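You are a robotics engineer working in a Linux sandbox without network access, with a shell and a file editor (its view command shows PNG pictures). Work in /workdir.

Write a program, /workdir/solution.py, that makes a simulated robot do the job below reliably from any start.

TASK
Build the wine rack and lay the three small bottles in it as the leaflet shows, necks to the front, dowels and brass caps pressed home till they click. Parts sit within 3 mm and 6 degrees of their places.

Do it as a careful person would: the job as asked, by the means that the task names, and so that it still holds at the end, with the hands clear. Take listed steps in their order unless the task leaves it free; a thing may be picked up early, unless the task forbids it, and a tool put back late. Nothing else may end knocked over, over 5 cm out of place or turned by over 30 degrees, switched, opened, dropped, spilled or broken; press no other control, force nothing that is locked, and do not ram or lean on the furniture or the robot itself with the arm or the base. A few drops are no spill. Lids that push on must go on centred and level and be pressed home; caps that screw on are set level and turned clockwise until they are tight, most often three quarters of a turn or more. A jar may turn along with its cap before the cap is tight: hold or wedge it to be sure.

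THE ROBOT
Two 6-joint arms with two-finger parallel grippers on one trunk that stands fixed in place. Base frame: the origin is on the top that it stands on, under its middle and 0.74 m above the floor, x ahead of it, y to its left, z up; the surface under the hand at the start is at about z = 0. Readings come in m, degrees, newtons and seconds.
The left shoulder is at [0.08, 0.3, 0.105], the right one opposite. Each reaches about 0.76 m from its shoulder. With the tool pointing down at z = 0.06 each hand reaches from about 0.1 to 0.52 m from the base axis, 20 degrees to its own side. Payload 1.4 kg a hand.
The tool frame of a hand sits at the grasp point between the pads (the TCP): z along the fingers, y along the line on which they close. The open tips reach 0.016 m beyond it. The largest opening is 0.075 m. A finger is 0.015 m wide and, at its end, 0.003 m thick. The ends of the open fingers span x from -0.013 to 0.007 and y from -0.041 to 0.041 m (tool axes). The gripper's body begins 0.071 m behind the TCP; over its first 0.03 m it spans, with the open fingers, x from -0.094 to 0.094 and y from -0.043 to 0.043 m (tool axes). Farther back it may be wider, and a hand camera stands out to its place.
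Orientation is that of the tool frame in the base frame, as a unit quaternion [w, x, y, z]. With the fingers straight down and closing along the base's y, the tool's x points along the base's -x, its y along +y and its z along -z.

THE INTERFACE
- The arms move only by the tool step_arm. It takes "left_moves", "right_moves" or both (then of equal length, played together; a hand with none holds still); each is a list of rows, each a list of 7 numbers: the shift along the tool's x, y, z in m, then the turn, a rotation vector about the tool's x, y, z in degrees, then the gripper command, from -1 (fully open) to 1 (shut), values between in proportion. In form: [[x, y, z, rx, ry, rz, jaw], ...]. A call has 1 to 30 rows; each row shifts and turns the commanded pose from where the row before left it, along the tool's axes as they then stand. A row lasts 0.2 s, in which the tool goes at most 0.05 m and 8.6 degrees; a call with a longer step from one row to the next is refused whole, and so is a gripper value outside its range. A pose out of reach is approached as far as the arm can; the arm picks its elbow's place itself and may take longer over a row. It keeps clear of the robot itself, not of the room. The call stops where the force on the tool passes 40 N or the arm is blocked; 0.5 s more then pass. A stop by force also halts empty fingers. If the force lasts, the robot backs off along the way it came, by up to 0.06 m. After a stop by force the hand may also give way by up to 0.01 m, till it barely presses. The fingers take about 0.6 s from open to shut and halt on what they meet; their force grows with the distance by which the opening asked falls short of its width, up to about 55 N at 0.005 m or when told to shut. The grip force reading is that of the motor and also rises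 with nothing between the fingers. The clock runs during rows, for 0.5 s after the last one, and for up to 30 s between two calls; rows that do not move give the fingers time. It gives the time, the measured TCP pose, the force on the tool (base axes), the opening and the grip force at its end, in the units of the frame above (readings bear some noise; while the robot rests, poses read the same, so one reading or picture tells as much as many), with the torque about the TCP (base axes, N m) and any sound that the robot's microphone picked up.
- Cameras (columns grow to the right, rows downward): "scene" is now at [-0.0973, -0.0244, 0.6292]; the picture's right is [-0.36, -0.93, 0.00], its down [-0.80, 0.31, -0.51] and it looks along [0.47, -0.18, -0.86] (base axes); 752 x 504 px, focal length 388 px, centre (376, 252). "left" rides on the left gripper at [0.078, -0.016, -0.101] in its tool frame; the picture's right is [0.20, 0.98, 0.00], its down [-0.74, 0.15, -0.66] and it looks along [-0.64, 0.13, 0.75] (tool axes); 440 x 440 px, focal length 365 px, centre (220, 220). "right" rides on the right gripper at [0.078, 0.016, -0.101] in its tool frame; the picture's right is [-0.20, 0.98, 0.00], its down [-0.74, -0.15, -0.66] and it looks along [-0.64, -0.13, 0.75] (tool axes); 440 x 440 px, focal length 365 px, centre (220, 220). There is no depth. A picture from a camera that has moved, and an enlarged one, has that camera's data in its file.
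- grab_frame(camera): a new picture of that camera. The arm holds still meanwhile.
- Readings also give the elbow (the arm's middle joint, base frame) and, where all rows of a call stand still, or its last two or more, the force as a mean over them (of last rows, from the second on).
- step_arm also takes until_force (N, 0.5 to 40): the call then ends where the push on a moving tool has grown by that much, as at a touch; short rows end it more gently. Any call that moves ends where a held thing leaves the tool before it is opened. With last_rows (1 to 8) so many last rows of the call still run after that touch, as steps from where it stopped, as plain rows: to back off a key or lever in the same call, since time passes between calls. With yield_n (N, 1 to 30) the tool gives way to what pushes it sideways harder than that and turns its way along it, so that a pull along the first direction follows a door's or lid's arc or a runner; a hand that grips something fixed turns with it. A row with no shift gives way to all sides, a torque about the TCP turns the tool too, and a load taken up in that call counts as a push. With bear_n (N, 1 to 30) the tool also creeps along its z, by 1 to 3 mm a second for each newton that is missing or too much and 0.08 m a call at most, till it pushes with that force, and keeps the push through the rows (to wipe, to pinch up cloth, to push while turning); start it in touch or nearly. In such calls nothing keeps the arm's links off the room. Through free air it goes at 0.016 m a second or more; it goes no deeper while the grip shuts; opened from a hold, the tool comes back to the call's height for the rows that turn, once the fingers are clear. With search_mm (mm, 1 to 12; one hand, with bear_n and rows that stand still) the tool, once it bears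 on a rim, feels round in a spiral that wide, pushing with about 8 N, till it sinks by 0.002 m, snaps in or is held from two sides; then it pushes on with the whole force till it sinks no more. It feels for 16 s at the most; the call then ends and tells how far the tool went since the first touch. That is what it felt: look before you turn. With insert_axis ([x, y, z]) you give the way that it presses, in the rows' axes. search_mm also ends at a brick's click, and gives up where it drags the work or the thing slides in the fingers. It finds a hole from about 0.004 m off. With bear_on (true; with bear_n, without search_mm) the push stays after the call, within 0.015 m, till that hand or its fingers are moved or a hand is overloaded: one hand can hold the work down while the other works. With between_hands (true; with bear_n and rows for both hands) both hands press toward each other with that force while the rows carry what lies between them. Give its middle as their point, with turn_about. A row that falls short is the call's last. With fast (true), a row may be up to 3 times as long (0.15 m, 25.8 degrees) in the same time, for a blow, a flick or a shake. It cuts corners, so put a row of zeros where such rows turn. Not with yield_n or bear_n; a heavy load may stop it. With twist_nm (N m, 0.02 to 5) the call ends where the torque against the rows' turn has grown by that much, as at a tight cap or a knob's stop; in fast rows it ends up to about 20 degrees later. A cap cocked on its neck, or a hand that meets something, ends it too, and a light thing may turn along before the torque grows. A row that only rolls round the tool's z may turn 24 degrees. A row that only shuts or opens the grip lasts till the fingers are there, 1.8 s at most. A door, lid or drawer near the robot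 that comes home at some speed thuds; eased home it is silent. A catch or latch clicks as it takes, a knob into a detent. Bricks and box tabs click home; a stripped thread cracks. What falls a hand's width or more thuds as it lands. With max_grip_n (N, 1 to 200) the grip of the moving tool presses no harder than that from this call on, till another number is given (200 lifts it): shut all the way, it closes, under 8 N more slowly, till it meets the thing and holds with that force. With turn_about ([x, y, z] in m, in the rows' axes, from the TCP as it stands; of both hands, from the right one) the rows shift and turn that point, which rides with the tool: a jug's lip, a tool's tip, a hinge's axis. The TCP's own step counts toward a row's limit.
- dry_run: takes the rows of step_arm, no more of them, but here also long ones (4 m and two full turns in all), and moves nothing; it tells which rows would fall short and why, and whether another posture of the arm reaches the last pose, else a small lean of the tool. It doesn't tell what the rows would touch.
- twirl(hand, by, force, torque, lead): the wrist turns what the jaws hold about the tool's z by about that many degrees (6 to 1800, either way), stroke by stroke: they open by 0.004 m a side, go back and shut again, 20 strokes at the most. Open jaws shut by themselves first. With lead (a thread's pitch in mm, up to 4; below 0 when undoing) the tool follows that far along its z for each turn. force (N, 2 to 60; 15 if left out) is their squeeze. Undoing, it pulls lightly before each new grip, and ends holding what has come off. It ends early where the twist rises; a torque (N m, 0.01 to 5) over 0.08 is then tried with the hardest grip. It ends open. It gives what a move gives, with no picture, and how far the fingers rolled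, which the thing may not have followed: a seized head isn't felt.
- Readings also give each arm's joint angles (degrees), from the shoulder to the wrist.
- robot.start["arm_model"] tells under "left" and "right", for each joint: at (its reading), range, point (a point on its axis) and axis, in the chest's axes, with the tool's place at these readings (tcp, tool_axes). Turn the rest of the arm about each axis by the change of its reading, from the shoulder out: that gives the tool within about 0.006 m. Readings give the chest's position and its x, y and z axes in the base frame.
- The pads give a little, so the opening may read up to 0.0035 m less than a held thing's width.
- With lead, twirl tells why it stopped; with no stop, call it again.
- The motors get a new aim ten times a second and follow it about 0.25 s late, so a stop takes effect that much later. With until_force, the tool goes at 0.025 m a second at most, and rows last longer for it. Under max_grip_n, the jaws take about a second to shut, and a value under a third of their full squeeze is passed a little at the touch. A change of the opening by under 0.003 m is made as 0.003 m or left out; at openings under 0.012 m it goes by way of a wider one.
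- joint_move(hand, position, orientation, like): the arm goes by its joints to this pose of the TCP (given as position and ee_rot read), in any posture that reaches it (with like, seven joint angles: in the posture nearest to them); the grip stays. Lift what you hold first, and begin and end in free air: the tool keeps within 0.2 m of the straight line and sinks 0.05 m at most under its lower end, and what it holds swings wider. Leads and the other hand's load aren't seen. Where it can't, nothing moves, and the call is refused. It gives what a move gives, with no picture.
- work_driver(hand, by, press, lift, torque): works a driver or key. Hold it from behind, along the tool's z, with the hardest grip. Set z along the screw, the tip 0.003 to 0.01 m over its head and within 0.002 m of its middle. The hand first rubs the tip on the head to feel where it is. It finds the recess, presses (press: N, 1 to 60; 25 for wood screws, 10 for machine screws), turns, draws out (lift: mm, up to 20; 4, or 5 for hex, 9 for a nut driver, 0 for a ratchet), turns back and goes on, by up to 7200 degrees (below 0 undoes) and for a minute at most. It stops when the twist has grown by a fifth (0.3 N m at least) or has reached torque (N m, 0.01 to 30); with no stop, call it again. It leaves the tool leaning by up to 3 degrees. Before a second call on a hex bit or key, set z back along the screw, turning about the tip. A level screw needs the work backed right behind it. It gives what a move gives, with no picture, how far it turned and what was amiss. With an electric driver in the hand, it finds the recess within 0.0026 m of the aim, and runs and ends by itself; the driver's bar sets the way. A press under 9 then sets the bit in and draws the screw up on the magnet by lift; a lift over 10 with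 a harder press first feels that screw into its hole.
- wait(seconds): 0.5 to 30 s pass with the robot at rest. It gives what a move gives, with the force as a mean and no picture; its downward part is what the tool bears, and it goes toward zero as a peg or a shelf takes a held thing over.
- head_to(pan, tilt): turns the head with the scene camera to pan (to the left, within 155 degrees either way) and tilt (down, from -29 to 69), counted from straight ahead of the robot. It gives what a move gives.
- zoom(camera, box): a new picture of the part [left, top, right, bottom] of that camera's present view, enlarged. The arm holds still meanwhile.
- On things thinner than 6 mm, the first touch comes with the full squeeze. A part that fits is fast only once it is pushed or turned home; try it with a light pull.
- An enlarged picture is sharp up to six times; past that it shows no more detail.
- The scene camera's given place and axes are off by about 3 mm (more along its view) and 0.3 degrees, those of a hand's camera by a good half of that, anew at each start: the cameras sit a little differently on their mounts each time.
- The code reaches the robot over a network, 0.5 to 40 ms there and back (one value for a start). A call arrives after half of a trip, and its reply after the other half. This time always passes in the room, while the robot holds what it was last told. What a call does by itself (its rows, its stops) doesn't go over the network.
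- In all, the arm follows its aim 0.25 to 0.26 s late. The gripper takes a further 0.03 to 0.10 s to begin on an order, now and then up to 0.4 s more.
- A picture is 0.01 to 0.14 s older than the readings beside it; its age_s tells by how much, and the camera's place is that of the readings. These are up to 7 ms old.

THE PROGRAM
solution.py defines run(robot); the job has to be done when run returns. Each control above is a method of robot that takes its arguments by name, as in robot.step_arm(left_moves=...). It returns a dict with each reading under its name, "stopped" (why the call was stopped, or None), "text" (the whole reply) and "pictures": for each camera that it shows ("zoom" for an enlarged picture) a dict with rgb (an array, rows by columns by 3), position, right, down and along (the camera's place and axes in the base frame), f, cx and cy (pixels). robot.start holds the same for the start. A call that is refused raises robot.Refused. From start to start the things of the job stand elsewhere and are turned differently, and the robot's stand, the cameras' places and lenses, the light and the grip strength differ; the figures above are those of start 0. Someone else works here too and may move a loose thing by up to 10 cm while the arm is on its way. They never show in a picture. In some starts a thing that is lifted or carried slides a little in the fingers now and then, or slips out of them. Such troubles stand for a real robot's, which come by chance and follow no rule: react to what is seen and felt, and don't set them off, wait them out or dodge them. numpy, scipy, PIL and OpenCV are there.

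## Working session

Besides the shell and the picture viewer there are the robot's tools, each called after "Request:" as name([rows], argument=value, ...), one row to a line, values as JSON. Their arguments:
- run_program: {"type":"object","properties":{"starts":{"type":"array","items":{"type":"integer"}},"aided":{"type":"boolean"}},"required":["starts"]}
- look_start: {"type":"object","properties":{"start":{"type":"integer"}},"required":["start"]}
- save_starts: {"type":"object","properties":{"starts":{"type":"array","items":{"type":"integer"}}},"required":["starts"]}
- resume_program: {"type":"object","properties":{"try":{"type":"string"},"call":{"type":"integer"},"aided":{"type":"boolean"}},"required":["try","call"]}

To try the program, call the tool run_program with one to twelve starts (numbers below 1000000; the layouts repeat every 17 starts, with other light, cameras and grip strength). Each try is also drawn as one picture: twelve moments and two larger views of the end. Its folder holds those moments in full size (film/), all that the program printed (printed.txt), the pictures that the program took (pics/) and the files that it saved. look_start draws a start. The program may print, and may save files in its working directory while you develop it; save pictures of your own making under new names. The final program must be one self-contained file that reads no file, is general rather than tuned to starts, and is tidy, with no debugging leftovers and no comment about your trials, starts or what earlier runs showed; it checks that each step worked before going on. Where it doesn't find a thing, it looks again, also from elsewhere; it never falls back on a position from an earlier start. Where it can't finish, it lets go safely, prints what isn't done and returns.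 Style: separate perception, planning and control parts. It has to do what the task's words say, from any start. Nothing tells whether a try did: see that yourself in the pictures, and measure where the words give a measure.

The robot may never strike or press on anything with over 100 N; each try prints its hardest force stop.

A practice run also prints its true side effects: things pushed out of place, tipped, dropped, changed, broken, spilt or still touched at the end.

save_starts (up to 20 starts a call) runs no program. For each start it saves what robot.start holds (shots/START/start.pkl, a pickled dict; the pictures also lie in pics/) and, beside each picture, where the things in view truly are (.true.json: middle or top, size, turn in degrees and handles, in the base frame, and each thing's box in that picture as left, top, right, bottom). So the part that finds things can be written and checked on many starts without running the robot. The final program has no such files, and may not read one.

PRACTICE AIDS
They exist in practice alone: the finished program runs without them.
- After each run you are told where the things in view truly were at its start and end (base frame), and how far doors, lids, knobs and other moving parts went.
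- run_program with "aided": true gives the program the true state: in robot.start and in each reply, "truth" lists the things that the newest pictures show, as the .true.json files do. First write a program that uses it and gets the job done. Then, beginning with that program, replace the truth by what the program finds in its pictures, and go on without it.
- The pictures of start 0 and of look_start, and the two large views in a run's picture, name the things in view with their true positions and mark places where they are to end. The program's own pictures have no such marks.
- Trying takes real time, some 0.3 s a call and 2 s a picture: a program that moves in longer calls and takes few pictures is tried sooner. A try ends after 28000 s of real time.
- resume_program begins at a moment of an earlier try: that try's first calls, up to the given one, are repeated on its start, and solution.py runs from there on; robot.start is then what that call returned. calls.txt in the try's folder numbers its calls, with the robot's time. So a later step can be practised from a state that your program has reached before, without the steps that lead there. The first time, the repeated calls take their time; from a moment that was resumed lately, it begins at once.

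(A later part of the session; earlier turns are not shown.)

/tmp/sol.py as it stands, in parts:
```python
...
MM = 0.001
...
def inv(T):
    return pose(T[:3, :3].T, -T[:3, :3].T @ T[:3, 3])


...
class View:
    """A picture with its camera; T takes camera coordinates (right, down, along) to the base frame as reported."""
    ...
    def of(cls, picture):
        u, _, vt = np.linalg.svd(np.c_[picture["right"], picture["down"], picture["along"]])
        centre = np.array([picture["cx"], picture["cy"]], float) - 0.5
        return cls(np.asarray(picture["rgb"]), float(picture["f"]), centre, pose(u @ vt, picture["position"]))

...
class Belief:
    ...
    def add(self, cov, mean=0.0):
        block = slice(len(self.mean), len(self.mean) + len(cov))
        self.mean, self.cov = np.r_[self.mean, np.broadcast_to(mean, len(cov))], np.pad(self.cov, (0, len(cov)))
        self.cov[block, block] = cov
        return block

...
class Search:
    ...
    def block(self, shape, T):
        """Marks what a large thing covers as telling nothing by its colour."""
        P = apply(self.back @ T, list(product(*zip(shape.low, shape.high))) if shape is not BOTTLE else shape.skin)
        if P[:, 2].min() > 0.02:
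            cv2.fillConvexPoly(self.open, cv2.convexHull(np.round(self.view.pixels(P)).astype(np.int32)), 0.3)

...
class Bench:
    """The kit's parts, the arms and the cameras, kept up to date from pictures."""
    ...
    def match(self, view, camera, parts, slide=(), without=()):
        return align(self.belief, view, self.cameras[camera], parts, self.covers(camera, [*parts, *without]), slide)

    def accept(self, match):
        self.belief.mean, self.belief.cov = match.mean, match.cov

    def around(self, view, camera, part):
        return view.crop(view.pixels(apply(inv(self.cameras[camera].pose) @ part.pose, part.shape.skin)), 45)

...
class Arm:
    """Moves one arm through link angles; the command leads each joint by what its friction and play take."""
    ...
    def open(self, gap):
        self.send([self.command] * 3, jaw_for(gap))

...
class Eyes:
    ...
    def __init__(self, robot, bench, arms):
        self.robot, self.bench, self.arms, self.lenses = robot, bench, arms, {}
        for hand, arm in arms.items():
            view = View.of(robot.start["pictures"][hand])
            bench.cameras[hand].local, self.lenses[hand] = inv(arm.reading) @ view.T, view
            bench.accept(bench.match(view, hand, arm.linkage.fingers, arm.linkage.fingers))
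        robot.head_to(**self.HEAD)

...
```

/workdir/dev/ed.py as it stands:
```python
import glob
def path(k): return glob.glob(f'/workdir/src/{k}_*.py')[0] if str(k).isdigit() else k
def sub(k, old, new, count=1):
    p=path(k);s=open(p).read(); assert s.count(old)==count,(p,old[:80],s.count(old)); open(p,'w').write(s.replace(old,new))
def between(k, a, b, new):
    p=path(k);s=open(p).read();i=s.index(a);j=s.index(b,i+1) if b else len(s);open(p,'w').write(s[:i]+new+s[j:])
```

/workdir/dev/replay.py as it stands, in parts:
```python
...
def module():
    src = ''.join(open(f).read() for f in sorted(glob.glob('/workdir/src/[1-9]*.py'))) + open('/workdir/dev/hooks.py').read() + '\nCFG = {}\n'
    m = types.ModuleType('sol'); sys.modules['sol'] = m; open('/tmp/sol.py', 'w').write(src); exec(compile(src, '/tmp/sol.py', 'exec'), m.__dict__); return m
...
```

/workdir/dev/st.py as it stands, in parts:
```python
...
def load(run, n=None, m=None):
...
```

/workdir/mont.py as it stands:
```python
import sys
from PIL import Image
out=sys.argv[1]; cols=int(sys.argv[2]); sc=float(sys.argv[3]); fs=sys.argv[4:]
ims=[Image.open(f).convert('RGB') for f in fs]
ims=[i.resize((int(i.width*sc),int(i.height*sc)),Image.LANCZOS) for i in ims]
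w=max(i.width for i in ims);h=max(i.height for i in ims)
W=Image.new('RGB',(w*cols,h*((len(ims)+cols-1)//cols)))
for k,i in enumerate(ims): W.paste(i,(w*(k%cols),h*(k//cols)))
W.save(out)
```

View /workdir/pics/m1.png

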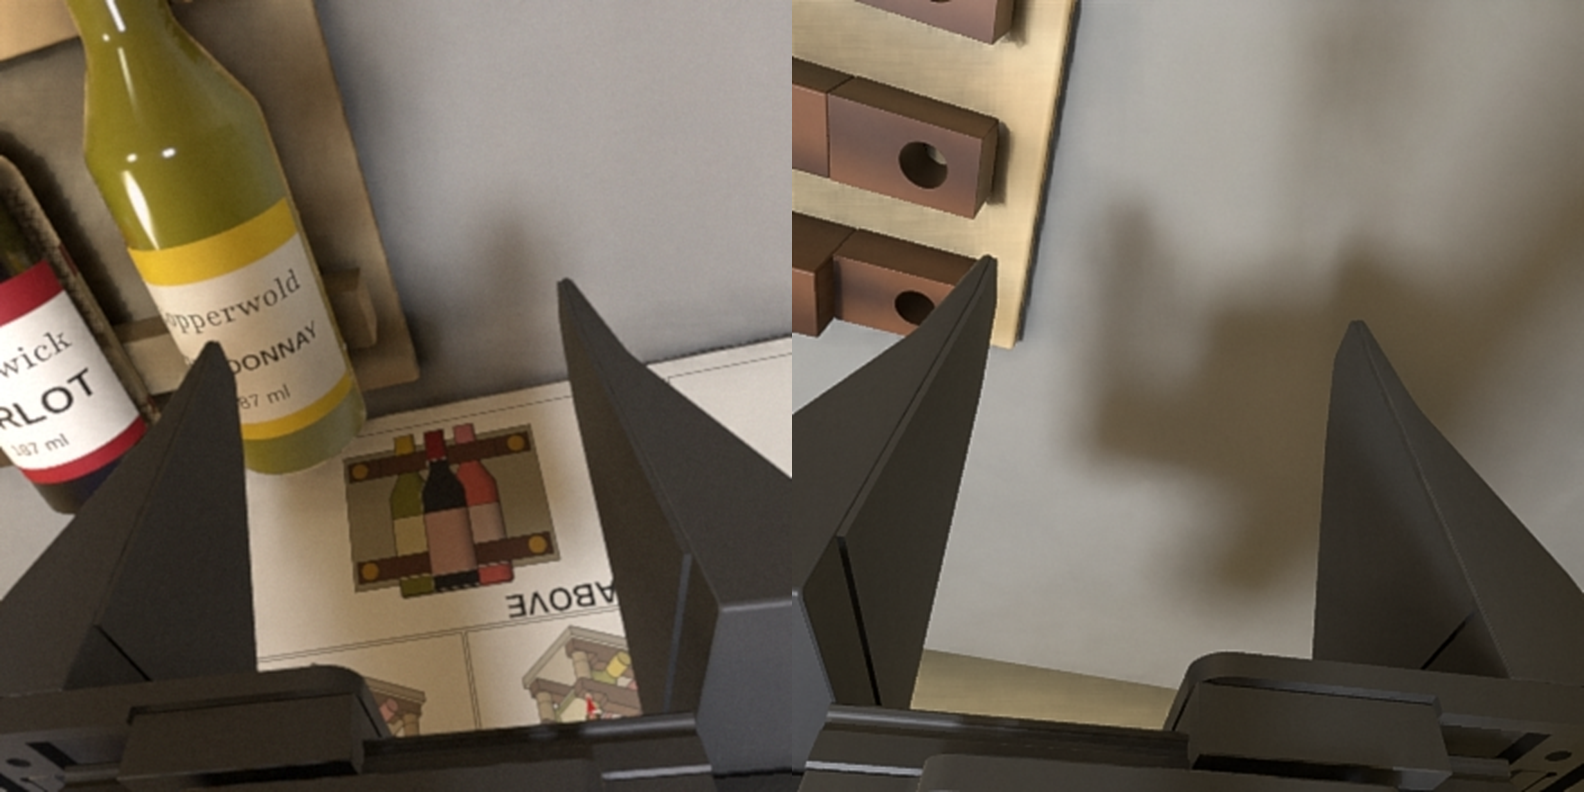

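```bash
cd /workdir/dev; cat > f1.py <<'EOF'
import sys, glob, pickle, numpy as np, cv2, time
from replay import module
m = module(); MM=1e-3
from itertools import product
seen=set(); out=[]
for f in sorted(glob.glob('/workdir/runs/*/start.pkl')+glob.glob('/workdir/shots/*/start.pkl')):
    start = pickle.load(open(f,'rb'))
    if start.get('t',0) > 0.01 or 'left' not in start.get('pictures',{}): continue
    key = tuple(start['pictures']['scene']['position'])
    if key in seen: continue
    seen.add(key)
    class Rb: pass
    rb = Rb(); rb.start = start
    for hand in ('left','right'):
        b = m.Bench(); arms = {h: m.Arm(rb, h, b.linkages[h]) for h in m.SIDE}; arm = arms[hand]
        view = m.View.of(start['pictures'][hand]); cam = b.cameras[hand]
        cam.local = m.inv(arm.reading) @ view.T
        fs = arm.linkage.fingers
        t=time.time()
        a = b.match(view, hand, fs, fs); t=time.time()-t
        res=[]
        for z in (-4,0,4):
          for x in (-2,0,2):
            b.belief.mean[cam.block][:3] = np.array([x,0,z])*MM
            c = b.match(view, hand, fs, fs); res.append((sum(c.support.values()), c))
        s, c = max(res, key=lambda r: r[0])
        out.append((f.split('/')[-2], hand, [round(v,2) for v in a.support.values()], a.mean[cam.block][:3]*1e3, [round(v,2) for v in c.support.values()], c.mean[cam.block][:3]*1e3))
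        if sum(a.support.values()) < s-0.15 or min(a.support.values())<0.6: print(*out[-1], '%.2f'%t, flush=True)
pickle.dump(out, open('f1.pkl','wb'))
print(len(out), np.percentile([min(o[2]) for o in out],[0,1,5,25,50]), np.std([o[5] for o in out],0), np.mean([o[5] for o in out],0), np.abs([o[5] for o in out]).max(0))
EOF
time python f1.py
```

```text
039_start618 right [np.float64(0.09), np.float64(0.72)] [-0.3 -2.9  1. ] [np.float64(0.96), np.float64(0.89)] [ 1.3 -2.9 -6.3] 0.07
394 [0.1 0.8 0.9 0.9 0.9] [1.  1.1 2. ] [-0.2 -0.3  0.2] [3.3 2.9 6.3]
real	4m37.578s
user	4m12.155s
sys	0m23.665s
```

```bash
cd /workdir/dev; python - <<'EOF'
from ed import *
sub('75', """            bench.accept(bench.match(view, hand, arm.linkage.fingers, arm.linkage.fingers))
""", """            bench.mount(view, hand)
""")
sub('55', """    def around(self, view, camera, part):""", """    def mount(self, view, hand):
        \"\"\"Finds how a hand's camera sits from the fingers in its picture, beginning at several depths.\"\"\"
        fingers, trials = self.linkages[hand].fingers, []
        for depth in (0, -4 * MM, 4 * MM):
            self.belief.mean[self.cameras[hand].block.start + 2] = depth
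            trials.append(self.match(view, hand, fingers, fingers))
        self.accept(max(trials, key=lambda trial: sum(trial.support.values()) + 0.1 * (trial is trials[0])))

    def around(self, view, camera, part):""")
EOF
python replay.py 039_start618 0 66 | tail -14 | cut -c1-220; cd ..; grep -n "rose" runs/039_start618/dev.txt | cut -c1-200 | tail -60
```

```text
call 28 was grab_frame now step_arm
1 1s   == advance 0 cpu 1 
1 1s   survey
21 13s    look scene f1000 n0 cpu0.0 
22 45s    survey: lost [] 
22 45s   tour
25 49s    look right f364 n10 cpu0.5 leaflet 0.95 d[-0.6 -0.1  0.8]

472:707 791s    grip rose[ 373 -510   43] hold(right lean -78 x 7 z 72 slack 9 cost 0.3 head 0 roll 0)
473:712 798s      look right f364 n6 cpu0.2 bottle_board 0.36|rose 0.44|merlot 0.13|fin 0.14|leaflet 0.22
475:717 804s     ~~ refit rose held 0.55 [ 3.6  1.3 10. ] [ 1.8 -3.8  0.7]
476:717 804s     look right f364 n6 cpu0.1 bottle_board 0.17|rose 0.60|merlot 0.19|fin 0.16|leaflet 0.10
478:717 804s   fit right place(rose -37 95)
479:720 810s     look right f364 n10 cpu0.1 rose 0.63 d[0.4 2.  0.6]|low_back 0.56 d[-0.4 -0.5  0.1]|fin 0.08
481:720 810s    lay right place(rose -37 95) 
482:722 812s      look right f364 n8 cpu0.1 bottle_board 0.50|rose 0.63|low_back 0.53|fin 0.14
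484:723 812s      look scene f1555 n13 cpu0.3 bottle_board 0.42|rose 0.26
485:729 819s      aim: off 1.0 F [1.6 1.5 1.1] gap 51.5 rose at [-38.2  95.7  55.4] ax [-0.1 -0.3] 
486:730 821s      land: F [-3.2 -0.6  3.4] gap 51.5 rose at [-37.6  95.7  54.3] ax [-0.2 -0.3] 
490:744 834s      aim: off 1.8 F [-5.7 -3.  -2.1] gap 51.5 rose at [-37.8  97.   53.3] ax [-0.3  0.7] 
491:745 836s      land: F [-4.4 -0.7  3.8] gap 51.5 rose at [-37.5  96.9  52. ] ax [-0.5  1.1] 
492:748 840s     seat: F [-1.7 -2.3  5.9] gap 51.5 rose at [-38.6  96.1  53.7] ax [ 0.3 -1. ] 
493:752 844s     look right f364 n11 cpu0.3 bottle_board 0.59|rose 0.59 d[-0.1 -1.5 -1.5]|chardonnay 0.47|fin 0.12
494:752 844s    fit: rose at [-36.9  96.5  54.3] ax [-0.1 -1.9]  plinth 
496:752 844s   ?? flaw is not fully down rose at [-36.9  96.5  54.3] ax [-0.1 -1.9] 
500:770 860s   mend place(rose -37 95) hold(right lean -78 x 7 z 72 slack 9 cost 0.1 head 0 roll 0)
501:770 860s    grip rose[ 293 -119   52] hold(right lean -78 x 7 z 72 slack 9 cost 0.1 head 0 roll 0)
502:773 864s      look right f364 n10 cpu0.1 rose 0.60|fin 0.12
504:777 868s      ~~ refit rose fitted 0.52 [0. 0. 0.] [0. 0. 0.]
505:777 868s      look right f364 n9 cpu0.1 parts_board 0.59|rose 0.55 d[-0.6  0.1  0.3]|fin 0.06
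507:779 870s      ~~ refit rose fitted 0.55 [0. 0. 0.] [0. 0. 0.]
508:779 870s      look right f364 n9 cpu0.1 rose 0.56|fin 0.06
510:780 872s     true_up: F [ 0.5  1.  -7.8] gap 51.5 rose at [-38.5  96.1  57.4] ax [ 0. -0.] 
511:785 876s      aim: off 0.7 F [5.4 7.3 1.1] gap 51.5 rose at [-38.   95.7  57.1] ax [-0.1 -0.5] 
512:786 879s      land: F [-4.6  0.2  5.3] gap 51.5 rose at [-37.8  95.8  54.1] ax [-0.1 -0.3] 
518:801 893s      aim: off 2.2 F [-4.6 -0.2  2.8] gap 51.5 rose at [-38.   97.3  53.3] ax [-0.3  0.5] 
519:802 895s      land: F [-4.8 -1.5  6.7] gap 51.5 rose at [-37.9  97.3  51.6] ax [-0.3  1.1] 
524:817 910s      aim: off 3.6 F [ 1.3  0.6 -0.3] gap 51.5 rose at [-38.9  98.5  55.4] ax [-0.3 -0.1] 
525:818 912s      land: F [-5.2 -3.2  4.7] gap 51.5 rose at [-38.3  97.9  53.1] ax [-0.3  0. ] 
529:831 924s      aim: off 1.7 F [-4.4 -2.9 -2.5] gap 51.5 rose at [-37.9  96.8  53.9] ax [-0.3  0.1] 
530:832 926s      land: F [1.1 2.6 7.3] gap 51.5 rose at [-37.8  96.6  52.8] ax [-0.5  0.7] 
531:835 931s     seat: F [-4.  -5.1  2.7] gap 51.5 rose at [-39.8  97.9  54.1] ax [ 0.1 -0.8] 
532:839 935s     look right f364 n11 cpu0.2 rose 0.59 d[-0.3 -2.5 -2.3]|fin 0.08
534:839 935s   ?? flaw is not fully down rose at [-37.2  98.2  55.1] ax [ 0.1 -2.1] 
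535:839 935s   mend place(rose -37 95) hold(right lean -78 x 7 z 72 slack 9 cost 0.1 head 0 roll 0)
536:839 935s    grip rose[ 295 -120   52] hold(right lean -78 x 7 z 72 slack 9 cost 0.1 head 0 roll 0)
537:842 937s      look right f364 n10 cpu0.1 bottle_board 0.58|rose 0.54|fin 0.07
539:846 942s      ~~ refit rose fitted 0.59 [0. 0. 0.] [0. 0. 0.]
542:852 947s      ~~ refit rose fitted 0.60 [0. 0. 0.] [0. 0. 0.]
543:852 947s      look right f364 n9 cpu0.1 bottle_board 0.55|rose 0.57 d[-0.5  0.3 -1. ]|fin 0.11
545:857 952s     true_up: F [ 0.9  0.5 -7.3] gap 51.5 rose at [-38.1  93.8  55.7] ax [0.4 0.3] 
546:866 960s      aim: off 1.0 F [4.9 5.2 0.4] gap 51.5 rose at [-37.8  95.1  55.3] ax [-0.2 -0.4] 
547:867 962s      land: F [-4.2 -1.6  2.9] gap 51.5 rose at [-37.8  95.1  53.1] ax [ 0.2 -0.2] 
550:882 976s      aim: off 2.3 F [-4.7 -0.5  0.7] gap 51.5 rose at [-38.6  97.1  52. ] ax [0.  0.9] 
551:883 978s      land: F [-4.7 -0.6  4.2] gap 51.5 rose at [-38.3  96.7  50.8] ax [-0.3  1.2] 
555:895 990s      aim: off 0.7 F [ 3.7  3.5 -3.5] gap 51.5 rose at [-37.6  96.   55.2] ax [-0.2  0. ] 
556:896 992s      land: F [-2.1  0.   2.7] gap 51.5 rose at [-37.9  95.2  51.6] ax [0.1 0.8] 
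559:908 1004s      aim: off 1.3 F [-4.8 -2.4 -1.6] gap 51.5 rose at [-37.4  96.5  52.6] ax [-0.3  0.5] 
560:909 1006s      land: F [-2.2 -1.1  4.5] gap 51.5 rose at [-37.5  96.2  51.4] ax [-0.3  0.9] 
561:912 1011s     seat: F [-6.7 -4.1  0.5] gap 51.5 rose at [-39.   97.3  52.8] ax [ 0.3 -0.4] 
562:916 1015s     look right f364 n11 cpu0.3 rose 0.73 d[-1.5 -2.  -0.4]|fin 0.07
572:928 1029s     look right f364 n9 cpu0.1 rose 0.80 d[ 0.5 -0.3 -0.8]|chardonnay 0.70 d[0.6 0.7 0.3]|fin 0.09
577:931 1032s      look scene f1585 n10 cpu0.1 bottle_board 0.53|rose 0.81 d[ 0.3  1.  -0.5]|chardonnay 0.83 d[ 0.3  0.6 -0.2]
593:957 1059s      look right f364 n8 cpu0.2 bottle_board 0.48|plinth 0.00|rose 0.58|low_back 0.29|fin 0.12|dowel3 0.07
611:1003 1103s      look right f364 n8 cpu0.1 leaflet 0.57|bottle_board 0.43|rose 0.58|chardonnay 0.47 d[ 1.2 -0.7  0.4]|fin 0.12
632:1035 1139s      look right f881 n9 cpu0.1 parts_board 0.59|rose 0.52 d[-0.1  0.5  0.1]|post3 0.67 d[ 0.  -0.2 -0.5]|fin 0.05|fin 0.00
793:1283 1450s     look right f364 n8 cpu0.1 rose 0.44|cap1 0.51 d[ 0.5 -0.4  0.3]|fin 0.03
806:1298 1467s     look right f364 n8 cpu0.1 rose 0.49|fin 0.12|fin 0.49
```

```bash
cd /workdir; cat src/80_skills.py
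```

```text
# ======================================================================================
# Control: picking, carrying, fitting and dragging, each checked by look or feel
# ======================================================================================

class Skills:
    """What the hands can do with the parts."""

    def __init__(self, robot, bench):
        self.bench = bench
        self.arms = {hand: Arm(robot, hand, bench.linkages[hand]) for hand in SIDE}
        self.eyes = Eyes(robot, bench, self.arms)

    def travel(self, arm, angles, gap=None):
        """Takes an arm through free air to these angles, with the other one parked."""
        for other in self.arms.values():
            if other is not arm and not other.parked:
                self.go(other, PARKED[other.hand])
        self.go(arm, angles, gap)

    def go(self, arm, angles, gap=None):
        """Takes an arm to these angles; its fingers close up above the start, or open above the goal."""
        load = np.zeros((0, 3)) if arm.load is None else apply(arm.load.offset, arm.load.shape.skin)
        gap = arm.gap if gap is None else gap
        legs = Planner(self.bench).way(arm.hand, arm.angles, angles, arm.gap, gap, load)
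        if legs is None:
            raise Missed("no free way")
        arm.anchor()
        if abs(gap - arm.gap) > 2 * MM:
            first = 1 if gap < arm.gap else 2
            arm.sweep(legs[:first])
            arm.open(gap)
            legs = legs[first:]
        arm.sweep(legs)
        self.feel(arm)

    def feel(self, arm):
        """Checks that the fingers still hold their load."""
        if arm.load and abs(arm.gap - arm.width) > 3 * MM:
            part, arm.load, arm.weight = arm.load, None, 0.0
            self.bench.lose(part)
            raise Missed(f"the {part.kind} slipped out")

    def see(self, camera, parts=(), points=None, slide=None):
        """Takes in a picture, in which a load may have slid; it has to show these parts near their known places."""
        view = self.eyes.shot(camera, points)
        if camera in self.arms and self.arms[camera].load:
            self.feel(self.arms[camera])
            self.bench.refit(view, camera, self.arms[camera].load)
        support = self.bench.look(view, camera, slide)
        for part in parts:
            if support.get(part, 1) < SEEN:
                support[part] = self.bench.refit(view, camera, part)
                self.expect(part, support[part] > SEEN)
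        return support

    def expect(self, part, there):
        if not there:
            self.bench.refute(part)
            raise Missed(f"the {part.kind} is not where it was")

    def inspect(self, part):
        """Looks at a lying part with all cameras, to tell whether it is there and at what height."""
        self.bench.recast(self.eyes.shot("scene", apply(part.pose, part.shape.skin)), "scene", part)
        part.doubt(spread(2, 2), shift(*part.middle))
        looks = []
        for hand, arm in self.arms.items():
            if (angles := Planner(self.bench).outlook(hand, part.middle)) is not None:
                self.travel(arm, angles)
                looks.append(self.see(hand, [part]))
        looks.append(self.see("scene", points=apply(part.pose, part.shape.skin)))
        best = max((support[part] for support in looks if part in support), default=1)
        self.expect(part, best > (SEEN if self.bench.mistrust(part) else 0.55) and not self.bench.overlaps(part))

    def approach(self, part, hold, closely):
        """Brings the open fingers over a part, looks, and lines them up if room is tight; gives the tool's goal."""
        arm, tips, local = self.arms[hold.hand], np.array([(0, 0, 15 * MM)]), inv(part.pose) @ hold.tool
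        self.travel(arm, arm.reach(above(hold.tool, hold.grasp.hover)), hold.opening)
        self.see(arm.hand, [part])
        if closely:
            top = apply(part.pose, part.shape.skin)[:, 2].max()
            clear = max(top + 6 * MM - apply(part.pose @ local, tips)[0, 2], 10 * MM)
            arm.glide(above(part.pose @ local, min(clear, hold.grasp.hover)))
            self.see(arm.hand, [part])
            arm.aim(part.pose @ local, tips, 1 * MM, False, 3)
        return part.pose @ local

    def descend(self, arm, part, goal):
        """Lowers the fingers to a part, with a halt on the way, in which the slow wrist catches up."""
        for _ in range(2):
            arm.arrive(above(goal, 6 * MM), 2.5 * MM)
            arm.arrive(goal, 1.5 * MM)
            if norm(arm.tool[:3, 3] - goal[:3, 3]) < 4 * MM:
                return
        raise Missed(f"the fingers did not get down to the {part.kind}")

    def nudge(self, part, hold, way):
        """Pushes a lying part over the ground with the fingertips."""
        arm, start = self.arms[hold.hand], self.approach(part, hold, True)
        self.descend(arm, part, start)
        self.bench.lose(part)
        self.bench.stale = True
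        arm.glide(shift(*way) @ start, 0.03, free=False)
        arm.glide(shift(*-6 * MM * unit(way)) @ arm.tool, free=False)
        self.rise(arm)

    def grip(self, part, hold):
        """Closes a hand on a part."""
        part.reframe(hold.pose)
        arm, grasp = self.arms[hold.hand], hold.grasp.tool
        goal = self.approach(part, hold, hold.slack < 6 * MM)
        self.descend(arm, part, goal)
        arm.close(200)
        if not -4.5 * MM < arm.gap - hold.grasp.width < 2.5 * MM:
            arm.open(hold.opening)
            self.bench.refute(part)
            raise Missed(f"the fingers missed the {part.kind}")
        off = untwist(inv(arm.tool) @ goal) * (1, 0, 1, 0, 1, 0)
        part.attach(arm.linkage, arm.tool @ twist(off) @ inv(grasp), spread([0.6, 0.3, 0.5], [0.7, 1.5, 1]), arm.tool)
        arm.load, arm.width = part, arm.gap
        return arm

    def pick(self, part, hold):
        arm = self.grip(part, hold)
        self.bench.vacate(part)
        part.state, arm.weight = "held", BOTTLE_WEIGHT * (part.kind in BOTTLES)
        self.rise(arm)
        self.see(arm.hand)
        return arm

    def bring(self, arm, goals, height, shown=()):
        """Carries the load to that height over the best goal pose, where some parts must show; gives the hold."""
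        part = arm.load
        for _ in range(3):
            before, planner = part.offset, Planner(self.bench, part)
            grasp = Grasp(inv(before), arm.width / MM + 1.5, 0)
            hold = planner.hold(arm.hand, grasp, [T for goal in goals for T in variants(part.kind, goal)])
            if hold is None:
                raise Missed(f"the {part.kind} cannot be set down as it is held")
            self.travel(arm, arm.reach(above(hold.tool, max(height, HOVER))))
            self.see(arm.hand, shown)
            if norm(apply(before, part.shape.skin) - apply(part.offset, part.shape.skin)).max() < 6 * MM:
                break
        return hold

    def release(self, arm, opening):
        """Opens the fingers on the load; gives its pose."""
        arm.weight = 0.0
        arm.relax()
        part, T = arm.load, arm.load.pose
        arm.open(opening)
        part.attach(None, T, spread(2, 2))
        part.state, arm.load = "loose" if part.state == "held" else part.state, None
        return T

    def rise(self, arm):
        """Lifts a hand straight up, as far as the arm and the rest of the robot allow."""
        room = partial(Planner(self.bench).own_room, arm.hand, gap=arm.gap)
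        for height in (HOVER, 0.6 * HOVER, 0.3 * HOVER):
            angles = arm.linkage.solve(above(arm.tool, height))
            if joint_room(angles) > 0 and room(angles) > min(room(arm.angles), 0) - 3 * MM:
                return arm.glide(above(arm.tool, height), 0.08)

    def lower(self, arm, T, give):
        """Lowers the load till it rests at T."""
        for _ in range(3):
            if arm.load.pose[2, 3] > T[2, 3] + 0.7 * MM:
                arm.glide(above(T, -give) @ inv(arm.load.offset), 0.02, free=False)

    def put_down(self, arm, goals):
        """Sets the load down at one of these poses."""
        part, hold = arm.load, self.bring(arm, goals, 0)
        arm.glide(above(hold.pose, 5 * MM) @ inv(part.offset))
        self.lower(arm, hold.pose, 0.8 * MM)
        self.release(arm, hold.opening)
        tipped = abs(arm.tool[2, 1]) > 0.5
        self.bench.set_down(part, hold.pose, shifts=5 if tipped else 2)
        if tipped:
            arm.glide(arm.tool @ shift(z=-30 * MM), 0.04, free=False)
        self.rise(arm)
        self.see(arm.hand, [part])

    def unload(self, arm):
        """Lowers the load onto whatever is below it, and lets it go there."""
        part, hand = arm.load, np.r_[finger_skin(arm.gap), HAND_SKIN[arm.hand]]
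        room = Planner(self.bench, part).relief.over(np.r_[apply(part.pose, part.shape.skin), apply(arm.tool, hand)], 1)
        with suppress(Missed):
            arm.glide(above(arm.tool, -max(room, 0)), 0.04, free=False)
        self.release(arm, arm.gap + 10 * MM)
        self.bench.lose(part)
        self.rise(arm)

    def entry(self, place, spin):
        """The pose in which a part just meets the plinth's hole or its pegs' tops."""
        home = self.bench.plinth.pose @ place.local @ spin
        if not place.pegs:
            return above(home, 12 * MM)
        tops = np.array([apply(peg.part.pose, peg.part.shape.length * EZ) for peg in place.pegs])
        swing = wrap(bearing(tops[1] - tops[0]) - bearing(home[:3, 0]), np.pi) if len(tops) > 1 else 0
        return pose(rot(EZ, swing) @ home[:3, :3], tops.mean(0))

    def fit(self, arm, place):
        """Puts the load in its place in the rack."""
        part, plinth = arm.load, self.bench.plinth
        home = plinth.pose @ place.local
        rise = 14 * MM if part.kind in BOTTLES else self.entry(place, np.eye(4))[2, 3] - home[2, 3]
        hold = self.bring(arm, [home], rise + 15 * MM, [plinth, part])
        spin = inv(home) @ hold.pose
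        if part.kind in BOTTLES:
            self.lay(arm, place, spin)
        else:
            self.thread(arm, place, spin)
        self.bench.fill(place, part)
        with self.letting_go(arm, place, hold):
            self.seat(arm, place, spin)

    def mend(self, place, hold):
        """Sets a part right that sits poorly in its place."""
        arm = self.grip(place.part, hold)
        with self.letting_go(arm, place, hold):
            self.true_up(arm, place)
            self.seat(arm, place, self.spin(place))

    @contextmanager
    def letting_go(self, arm, place, hold):
        """Leaves the load in the rack, come what may, and looks how it sits."""
        part = arm.load
        try:
            yield
        finally:
            if arm.load:
                self.bench.leave(place, self.release(arm, hold.opening))
                self.rise(arm)
        self.see(arm.hand, [part, self.bench.plinth])

    def spin(self, place):
        """The turn that takes a place's frame to the one in which its part is held."""
        home = self.bench.plinth.pose @ place.local
        if place.kind in RAILS:
            return turn(EZ, np.pi * (home[:3, 0] @ place.part.pose[:3, 0] < 0))
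        return turn(EZ, bearing((inv(home) @ place.part.pose)[:3, 0]))

    def true_up(self, arm, place):
        """Moves a part that is in its place within its play, till it is square."""
        for _ in range(2):
            self.see(arm.hand, [place.part])
            home = self.bench.plinth.pose @ place.local @ self.spin(place)
            home[2, 3] = place.part.pose[2, 3] + 2 * MM * (place.kind in BOTTLES)
            arm.arrive(home @ inv(place.part.offset), 0.6 * MM, False)

    def lay(self, arm, place, spin):
        """Holds a bottle over its notches, and looks how it lies to them."""
        part = arm.load
        arm.glide(above(self.bench.plinth.pose @ place.local @ spin, 12 * MM) @ inv(part.offset), 0.04)
        self.see(arm.hand, [part])
        self.see("scene", points=apply(part.pose, part.shape.skin))

    def bed(self, arm, home):
        """Lowers a bottle into its notches, and anew if it comes to rest too far along them."""
        part = arm.load
        tool, ends = home @ inv(part.offset), apply(part.offset, [(0, 0, 35 * MM), (0, 0, 155 * MM)])
        for _ in range(4):
            arm.glide(above(tool, 5 * MM), 0.04)
            arm.land(arm.aim(tool, ends, 0.8 * MM)[0], 0.5 * MM)
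            self.lower(arm, home, 1.5 * MM)
            if abs((inv(home) @ part.pose)[2, 3]) < 1.2 * MM:
                break

    def thread(self, arm, place, spin):
        """Gets the load's holes over their pegs, or a dowel into its hole; after a miss it uncovers them for a look."""
        def tool(height):
            return shift(*aside) @ above(self.entry(place, spin), height) @ inv(part.offset)

        def depth():
            return self.entry(place, spin)[2, 3] - apply(part.pose, place.mouths)[:, 2].max()

        def look():
            spots = apply(self.entry(place, spin), np.r_[place.mouths - 10 * MM * EZ, place.mouths + 25 * MM * EZ])
            self.see(arm.hand, [part, *(peg.part for peg in place.pegs)], spots)
            self.see("scene", points=spots)

        part = arm.load
        for attempt in range(8):
            aside = 1.0 * MM * (attempt > 1) * rot(EZ, 2.4 * attempt) @ EX
            if attempt and joint_room(arm.linkage.solve(tool(25 * MM))) > 0:
                arm.glide(tool(25 * MM), 0.05)
                look()
            arm.glide(tool(6 * MM), 0.05)
            if depth() > -3 * MM:
                arm.glide(tool(7 * MM), 0.05)
            if attempt % 2 == 0:
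                look()
            drop, off = arm.aim(tool(-0.5 * MM), apply(part.offset, place.mouths), 0.6 * MM)
            if off > 2.5 * MM:
                continue
            arm.land(drop, 5.5 * MM)
            self.recheck(arm)
            for force in (3, 7):
                if 1 * MM < depth() < 4.5 * MM:
                    arm.push(above(arm.tool, -3 * MM), part.offset[:3, 3], force)
                    self.recheck(arm)
            if depth() > 4.5 * MM:
                return
            if len(place.mouths) == 1 and depth() < 2 * MM:
                support = place.pegs[0].part if place.pegs else self.bench.plinth
                top = support.shape.length if place.pegs else support.shape.high[2]
                self.bench.touch(part, place.mouths[0], support, top - 0.5 * MM)
            arm.glide(above(arm.tool, 5 * MM))
            for peg in place.pegs:
                peg.part.doubt(spread(0.05, 1))
        self.bench.bare(place)
        raise Missed(f"the {part.kind} does not go in")

    def recheck(self, arm):
        """Looks whether a rail has turned in the fingers, as it does when only one of its ends is borne."""
        if arm.load.kind in RAILS:
            arm.relax()
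            arm.load.doubt(spread([0.7, 0.1, 0.7], [0.2, 2, 0.2]), arm.tool)
            self.see(arm.hand)

    def seat(self, arm, place, spin):
        """Slides the load down, and presses it home if it is to click."""
        part, home = arm.load, self.bench.plinth.pose @ place.local @ spin
        if part.kind in BOTTLES:
            return self.bed(arm, home)
        if place.kind in ("post", "cap") or place.pegs and not place.mends:
            entry = self.entry(place, spin)
            home = above(entry, home[2, 3] - entry[2, 3])
        tool, foot, arm.clicked = home @ inv(part.offset), part.offset[:3, 3], part.clicked
        if not place.clicks:
            arm.glide(above(tool, -0.5 * MM), 0.04, free=False)
        for force in (5, 11, 17, 24, 31) if place.clicks else (2, 5, 9):
            if arm.clicked if place.clicks else part.pose[2, 3] - home[2, 3] < 1.2 * MM:
                break
            arm.push(tool, foot, force)
        part.clicked = arm.clicked

    def drag(self, place, hold, target):
        """Drags the plinth to a level pose by a rail on it, or just to that spot by a dowel, on which it swivels."""
        plinth, arm = self.bench.plinth, self.grip(place.part, hold)
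        with self.letting_go(arm, place, hold):
            for _ in range(12):
                start, pivot = plinth.pose, place.part.pose[:3, 3] if place.clicks else plinth.pose[:3, 3]
                way, swing = (target - start)[:3, 3] * (1, 1, 0), wrap(bearing(target[:3, 0]) - bearing(start[:3, 0]))
                if norm(way) < 8 * MM and abs(swing) < 3 * DEG or norm(way) < 20 * MM and place.clicks:
                    break
                swing = np.clip(swing, -24 * DEG, 24 * DEG) * (norm(way) < 25 * MM)
                way *= min(1, 0.05 / norm(way))
                effort = DRAG / np.hypot(norm(way), DRAG_RADIUS * swing)
                held, goal = inv(arm.tool) @ start, shift(*way) @ start @ turn(EZ, swing * (not place.clicks))
                wrench = np.r_[effort * way, 0, 0, effort * DRAG_RADIUS ** 2 * swing * (not place.clicks)]
                arm.haul(goal @ inv(held), apply(inv(arm.tool), pivot), wrench, 0.05)
                arm.relax()
                self.feel(arm)
                lever, now = pivot - start[:3, 3], arm.tool @ held
                now = about(now[:3, 3] + lever, np.cross(lever, way)[2] / (DRAG_RADIUS ** 2 + lever @ lever)) @ now
                plinth.attach(None, level(*now[:2, 3], 0, bearing(now[:3, 0])), spread([4, 4, 0.1], [0.03, 0.03, 3]))
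                for part in self.bench.known():
                    if part.parent is plinth:
                        part.doubt(spread(0.3, 1))
                self.see("scene", [plinth], apply(plinth.pose, plinth.shape.skin), [plinth])
            self.true_up(arm, place)
```

```bash
cd /workdir; for r in 612 616 622 624 625; do echo "=== $r"; grep -n -B9 -A12 '\*\* ' runs/039_start$r/dev.txt | cut -d- -f2- | cut -c1-190 | head -48; done
```

```text
=== 612
509 676s    fit: top_back at [-0.1 59.5 85.8] ax [ 0.1 -0.3] yaw 1.0  plinth 
509 676s   == advance 13 cpu 78 
509 676s    grip top_neck[460 127  25] hold(left lean 20 x -24 z 19 slack 9 cost 1.0 head -89 roll 0)
514 687s      look left f364 n7 cpu0.1 
517 692s      close: F [-4.1 -0.1  3.8] gap 23.5 tool [459.2 151.1  26.5]
519 694s     look left f364 n6 cpu0.2 top_neck 0.88 d[-0.1  0.2 -0.9]
519 694s       inhand [-24.5   0.   18. ] lean 20.2 roll -0.1 
519 694s   fit left place(top neck rail 0 -60)
521 698s     !! stopped stopped in row 6 (left hand): the held thing left the tool; the commanded pose is now the measured one
364:521 698s     **  stopped in row 6 (left hand): the held thing left the tool; the commanded pose is now the measured one
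521 698s  free_hands
524 701s   == advance 13 cpu 79 
524 701s   survey
538 712s    look scene f1000 n18 cpu1.1 
539 721s    survey: lost [] 
539 721s    grip top_neck[425  79  25] hold(right lean 29 x -24 z 19 slack 9 cost 1.3 head 99 roll 0)
542 727s      look right f364 n4 cpu0.1 parts_board 0.92|top_neck 0.75
547 734s      close: F [8.8 7.  0.2] gap 23.5 tool [427.2  55.7  26.9]
549 736s     look right f364 n4 cpu0.1 parts_board 0.90|top_neck 0.84
549 736s       inhand [-22.8  -0.2  18.5] lean 30.0 roll 0.3 
549 736s   fit right place(top neck rail 0 -60)
552 740s     ~~ refit top_neck held 0.83 [-0.2 -2.  -1.5] [0.  2.9 0.2]
=== 616
393 528s        inhand [-31.9  -0.2  20.1] lean 20.2 roll -0.6 
394 531s     seat: F [ 6.8 -1.6  3.9] gap 23.6 top_back at [ 0.8 59.7 86.7] ax [-0.1  0.2] yaw -0.1 
398 535s     look right f364 n11 cpu0.3 post3 0.58
398 535s    fit: top_back at [-0.2 60.2 86.5] ax [-0.7  0.1] yaw -0.2  plinth 
398 535s   == advance 13 cpu 68 
398 535s    grip top_neck[459  75  25] hold(right lean 29 x -24 z 19 slack 9 cost 1.4 head 89 roll 0)
401 540s      look right f364 n4 cpu0.1 parts_board 0.81|top_neck 0.21
401 540s      ~~ refit top_neck loose 0.21 [0. 0. 0.] [0. 0. 0.]
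401 540s      refute top_neck[459  75  25]
299:401 540s      **  the top neck rail is not where it was
401 540s  free_hands
403 543s   == advance 13 cpu 69 
403 543s   survey
421 554s    look scene f1000 n18 cpu1.4 
422 564s    survey: lost [] 
422 564s    grip top_neck[404  67  25] hold(right lean 10 x -24 z 19 slack 9 cost 2.1 head 88 roll 0)
425 570s      look right f364 n4 cpu0.1 parts_board 0.93|top_neck 0.84 d[ 0.3  0.1 -0.5]
430 577s      close: F [ 9.6 11.5  2.3] gap 23.6 tool [404.9  42.2  27.9]
432 579s     look right f364 n4 cpu0.1 parts_board 0.94|top_neck 0.81 d[-0.8 -0.3 -0.2]
432 579s       inhand [-24.6   0.   18.7] lean 10.2 roll -0.1 
432 579s   fit right place(top neck rail 0 -60)
435 584s     look right f364 n11 cpu0.2 top_neck 0.82 d[-0.3  0.1  0.8]
=== 622
446 601s        inhand [-75.   -0.   18.8] lean 20.0 roll 0.2 
447 604s     seat: F [7.6 0.3 2.4] gap 23.6 top_back at [ 0.7 59.7 86.4] ax [0.1 0.1] yaw -0.1 
451 608s     look right f364 n12 cpu0.3 
451 608s    fit: top_back at [ 0.1 59.4 85.9] ax [ 0.2 -0.5] yaw -0.1  plinth 
451 608s   == advance 13 cpu 79 
451 608s    grip top_neck[457 129  25] hold(left lean 20 x -24 z 19 slack 9 cost 1.0 head -89 roll 0)
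456 619s      look left f364 n6 cpu0.2 top_neck 0.21
456 619s      ~~ refit top_neck loose 0.21 [0. 0. 0.] [0. 0. 0.]
456 619s      refute top_neck[457 129  25]
322:456 619s      **  the top neck rail is not where it was
456 619s  free_hands
458 622s   == advance 13 cpu 80 
458 622s   survey
476 633s    look scene f1000 n18 cpu1.1 
477 642s    survey: lost [] 
477 642s    grip top_neck[377 130  25] hold(right lean 29 x 24 z 19 slack 9 cost 2.1 head 84 roll 0)
480 648s      look right f364 n4 cpu0.0 parts_board 0.94|top_neck 0.84
486 656s      close: F [-0.7  0.6  0.6] gap 23.6 tool [379.9 154.8  28.3]
489 659s     look right f364 n4 cpu0.1 parts_board 0.94|top_neck 0.87 d[0.4 0.7 1.4]
489 659s       inhand [24.  -0.1 18.7] lean 30.0 roll -0.0 
489 659s   fit right place(top neck rail 0 -60)
492 664s     look right f364 n10 cpu0.1 top_neck 0.87
=== 624
117 184s   == advance 3 cpu 36 
117 184s   inspect dowel2[ 96 149   6]
123 192s     look left f364 n6 cpu0.2 
124 192s     look scene f2222 n1 cpu0.1 dowel2 0.84 d[ 0.6 -0.1  0. ]
124 192s    inspect: dowel2[ 96 149   7] 
124 192s    grip dowel2[ 96 149   7] hold(right lean 110 x -11 z 38 slack 5 cost 4.7 head 73 roll 11)
130 212s      look right f364 n6 cpu0.1 parts_board 0.56
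132 214s      look right f364 n5 cpu0.0 parts_board 0.64|post3 0.94|dowel2 0.93 d[ 0.2  0.1 -1. ]
136 218s      aim: off 0.9 F [ 0.8 -2.7  1.1] gap 20.6 tool [101.4 164.3  30.7]
90:139 221s     **  the arm fell short
139 221s  free_hands
142 224s   == advance 3 cpu 44 
142 224s   survey
153 236s    look scene f1000 n23 cpu0.7 
154 241s    survey: lost [] 
154 241s   inspect dowel2[ 96 150   5]
158 246s     look left f364 n6 cpu0.1 
159 246s     look scene f2222 n1 cpu0.1 dowel2 0.88 d[ 0.4 -0.1 -0.4]
159 246s    inspect: dowel2[ 96 150   5] 
159 246s    grip dowel2[ 96 150   5] hold(left lean -90 x 10 z 24 slack 5 cost 5.3 head -11 roll 0)
163 256s      look left f364 n7 cpu0.1 
165 258s      look left f364 n4 cpu0.1 parts_board 0.74|dowel2 0.92
=== 625
140 195s     seat: F [-0.8 -1.2 16. ] gap 10.3 dowel1 at [ 96.  -58.8   2.6] ax [-0.8 -0.6] 
144 199s     look right f364 n10 cpu0.2 
144 199s    fit: dowel1 at [ 95.2 -59.8   3.8] ax [-0.5 -0.4]  plinth 
144 199s   == advance 3 cpu 40 
144 199s   inspect dowel3[233 232  14]
150 209s     look left f364 n7 cpu0.3 parts_board 0.34|low_back 0.27|post0 0.00|post2 0.36|dowel3 0.36
150 209s     ~~ refit dowel3 loose 0.70 [ 6.  -0.6  0.3] [-15.2   1.1   0.5]
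151 209s     look scene f1897 n5 cpu0.1 parts_board 0.65|low_back 0.69|post0 0.91|post3 0.86|dowel3 0.48 d[ 0.2 -0.3 -1.2]
151 209s    refute dowel3[232 232  13]
93:151 209s    **  the dowel is not where it was
151 209s  free_hands
153 212s   == advance 3 cpu 41 
153 212s   survey
171 221s    look scene f1000 n22 cpu0.9 
172 228s    survey: lost [] 
172 228s   inspect dowel3[233 231  16]
176 232s     look left f364 n7 cpu0.2 parts_board 0.34|low_back 0.26|post0 0.05|post2 0.35|dowel3 0.35
176 232s     ~~ refit dowel3 loose 0.82 [6.6 0.8 0.6] [-15.1   1.9   1.8]
177 232s     look scene f1897 n5 cpu0.1 parts_board 0.66|low_back 0.69|post0 0.91|post3 0.86|dowel3 0.31
177 232s    inspect: dowel3[232 232  15] 
177 232s    grip dowel3[232 232  15] hold(left lean 90 x -10 z 38 slack 4 cost 4.7 head 95 roll 0)
182 245s      look left f364 n6 cpu0.2 parts_board 0.37|low_back 0.23|post2 0.05
```

```bash
cd /workdir; sed -n 1,14p runs/039_start625/dev.txt | cut -c1-220; sed -n 100,135p runs/039_start625/dev.txt | cut -c1-200; ls runs/039_start625/v0[34]*.jpg; python mont.py pics/m1.png 3 1.3 runs/039_start625/v0{39,42}.jpg runs/039_start625/v150.jpg runs/039_start625/v151.jpg runs/039_start625/v176.jpg runs/039_start625/v182.jpg
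```

```text
1 1s   == advance 0 cpu 1 
1 1s   survey
21 13s    look scene f1000 n0 cpu0.0 
22 46s    survey: lost [] 
22 46s   tour
25 51s    look right f364 n11 cpu0.2 
28 54s    look right f364 n15 cpu0.2 dowel3 0.52 d[ 0.5  0.8 -1.3]
31 59s    look right f364 n10 cpu0.1 
34 63s    look right f364 n6 cpu0.1 
39 70s    look left f364 n12 cpu0.2 
42 74s    look left f364 n14 cpu0.4 parts_board 0.15|plinth 0.31|low_back 0.56|low_neck 0.49|top_back 0.59|top_neck 0.51|post0 0.53|post1 0.58|dowel0 0.50|dowel1 0.47 d[-0.6  0.3  0.1]|dowel2 0.51
42 74s    refute parts_board[340 124  12]
42 74s    tour: left off [-1.5  0.1  0.5  1.7 -1.2  2.4] cam [-0.4  1.2  3.5] right off [-1.5  0.9  0.7  1.7 -1.5 -0.6] cam [-0.8 -0.8  4.2]
42 74s   == advance 0 cpu 32 
176 232s     look left f364 n7 cpu0.2 parts_board 0.34|low_back 0.26|post0 0.05|post2 0.35|dowel3 0.35
176 232s     ~~ refit dowel3 loose 0.82 [6.6 0.8 0.6] [-15.1   1.9   1.8]
177 232s     look scene f1897 n5 cpu0.1 parts_board 0.66|low_back 0.69|post0 0.91|post3 0.86|dowel3 0.31
177 232s    inspect: dowel3[232 232  15] 
177 232s    grip dowel3[232 232  15] hold(left lean 90 x -10 z 38 slack 4 cost 4.7 head 95 roll 0)
182 245s      look left f364 n6 cpu0.2 parts_board 0.37|low_back 0.23|post2 0.05
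184 247s      look left f364 n6 cpu0.1 parts_board 0.20|post2 0.15|dowel3 0.09|low_back 0.31
184 247s      ~~ refit dowel3 loose 0.64 [0. 0. 0.] [0. 0. 0.]
185 248s      aim: off 0.7 F [-1.  -1.1  2.7] gap 19.8 tool [231.9 245.   42. ]
188 252s      close: F [ 1.7 -2.1  3.6] gap 10.6 tool [231.  246.1  25.9]
190 254s     ~~ refit dowel3 held 0.78 [ 0.  -0.5  1.4] [ 0.3  3.2 -0.1]
190 254s     look left f364 n6 cpu0.1 parts_board 0.58|dowel3 0.79 d[ 5.6 -0.9  0.8]
190 254s       inhand [-10.6   0.2  38.3] lean 93.5 roll 0.2 
190 254s   put_down left 
194 262s     look left f364 n6 cpu0.2 dowel3 0.84 d[ 2.3  5.9 -3.8]
194 262s       inhand [-10.7   0.1  38.2] lean 93.6 roll 0.1 
200 270s     look left f364 n6 cpu0.2 
200 270s   == advance 3 cpu 51 
200 270s   survey
217 281s    look scene f1000 n23 cpu1.2 
218 287s    survey: lost [] 
218 287s   inspect dowel3[165  20   6]
222 292s     look left f364 n7 cpu0.2 
228 304s     look right f364 n10 cpu0.2 
229 304s     look scene f1897 n1 cpu0.0 dowel3 0.90
229 304s    inspect: dowel3[165  20   6] 
229 304s    grip dowel3[165  20   6] hold(right lean -46 x 10 z 38 slack 9 cost 0.1 head 90 roll 0)
232 312s      look right f364 n9 cpu0.1 
236 317s      close: F [-2.2  1.2  4.2] gap 10.3 tool [165.4   7.2  16.1]
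238 319s     look right f364 n9 cpu0.1 dowel3 0.80 d[-0.4 -0.  -0.4]
238 319s       inhand [10.6  0.1 36.8] lean -45.6 roll -0.1 
238 319s   put_down right 
241 325s     look right f364 n11 cpu0.1 dowel3 0.80 d[1.  0.7 1.2]
241 325s       inhand [10.6 -0.  36.8] lean -45.5 roll -0.0 
250 335s     look right f364 n11 cpu0.2 
250 335s   == advance 3 cpu 60 
runs/039_start625/v031.jpg
runs/039_start625/v034.jpg
runs/039_start625/v039.jpg
runs/039_start625/v042.jpg
```

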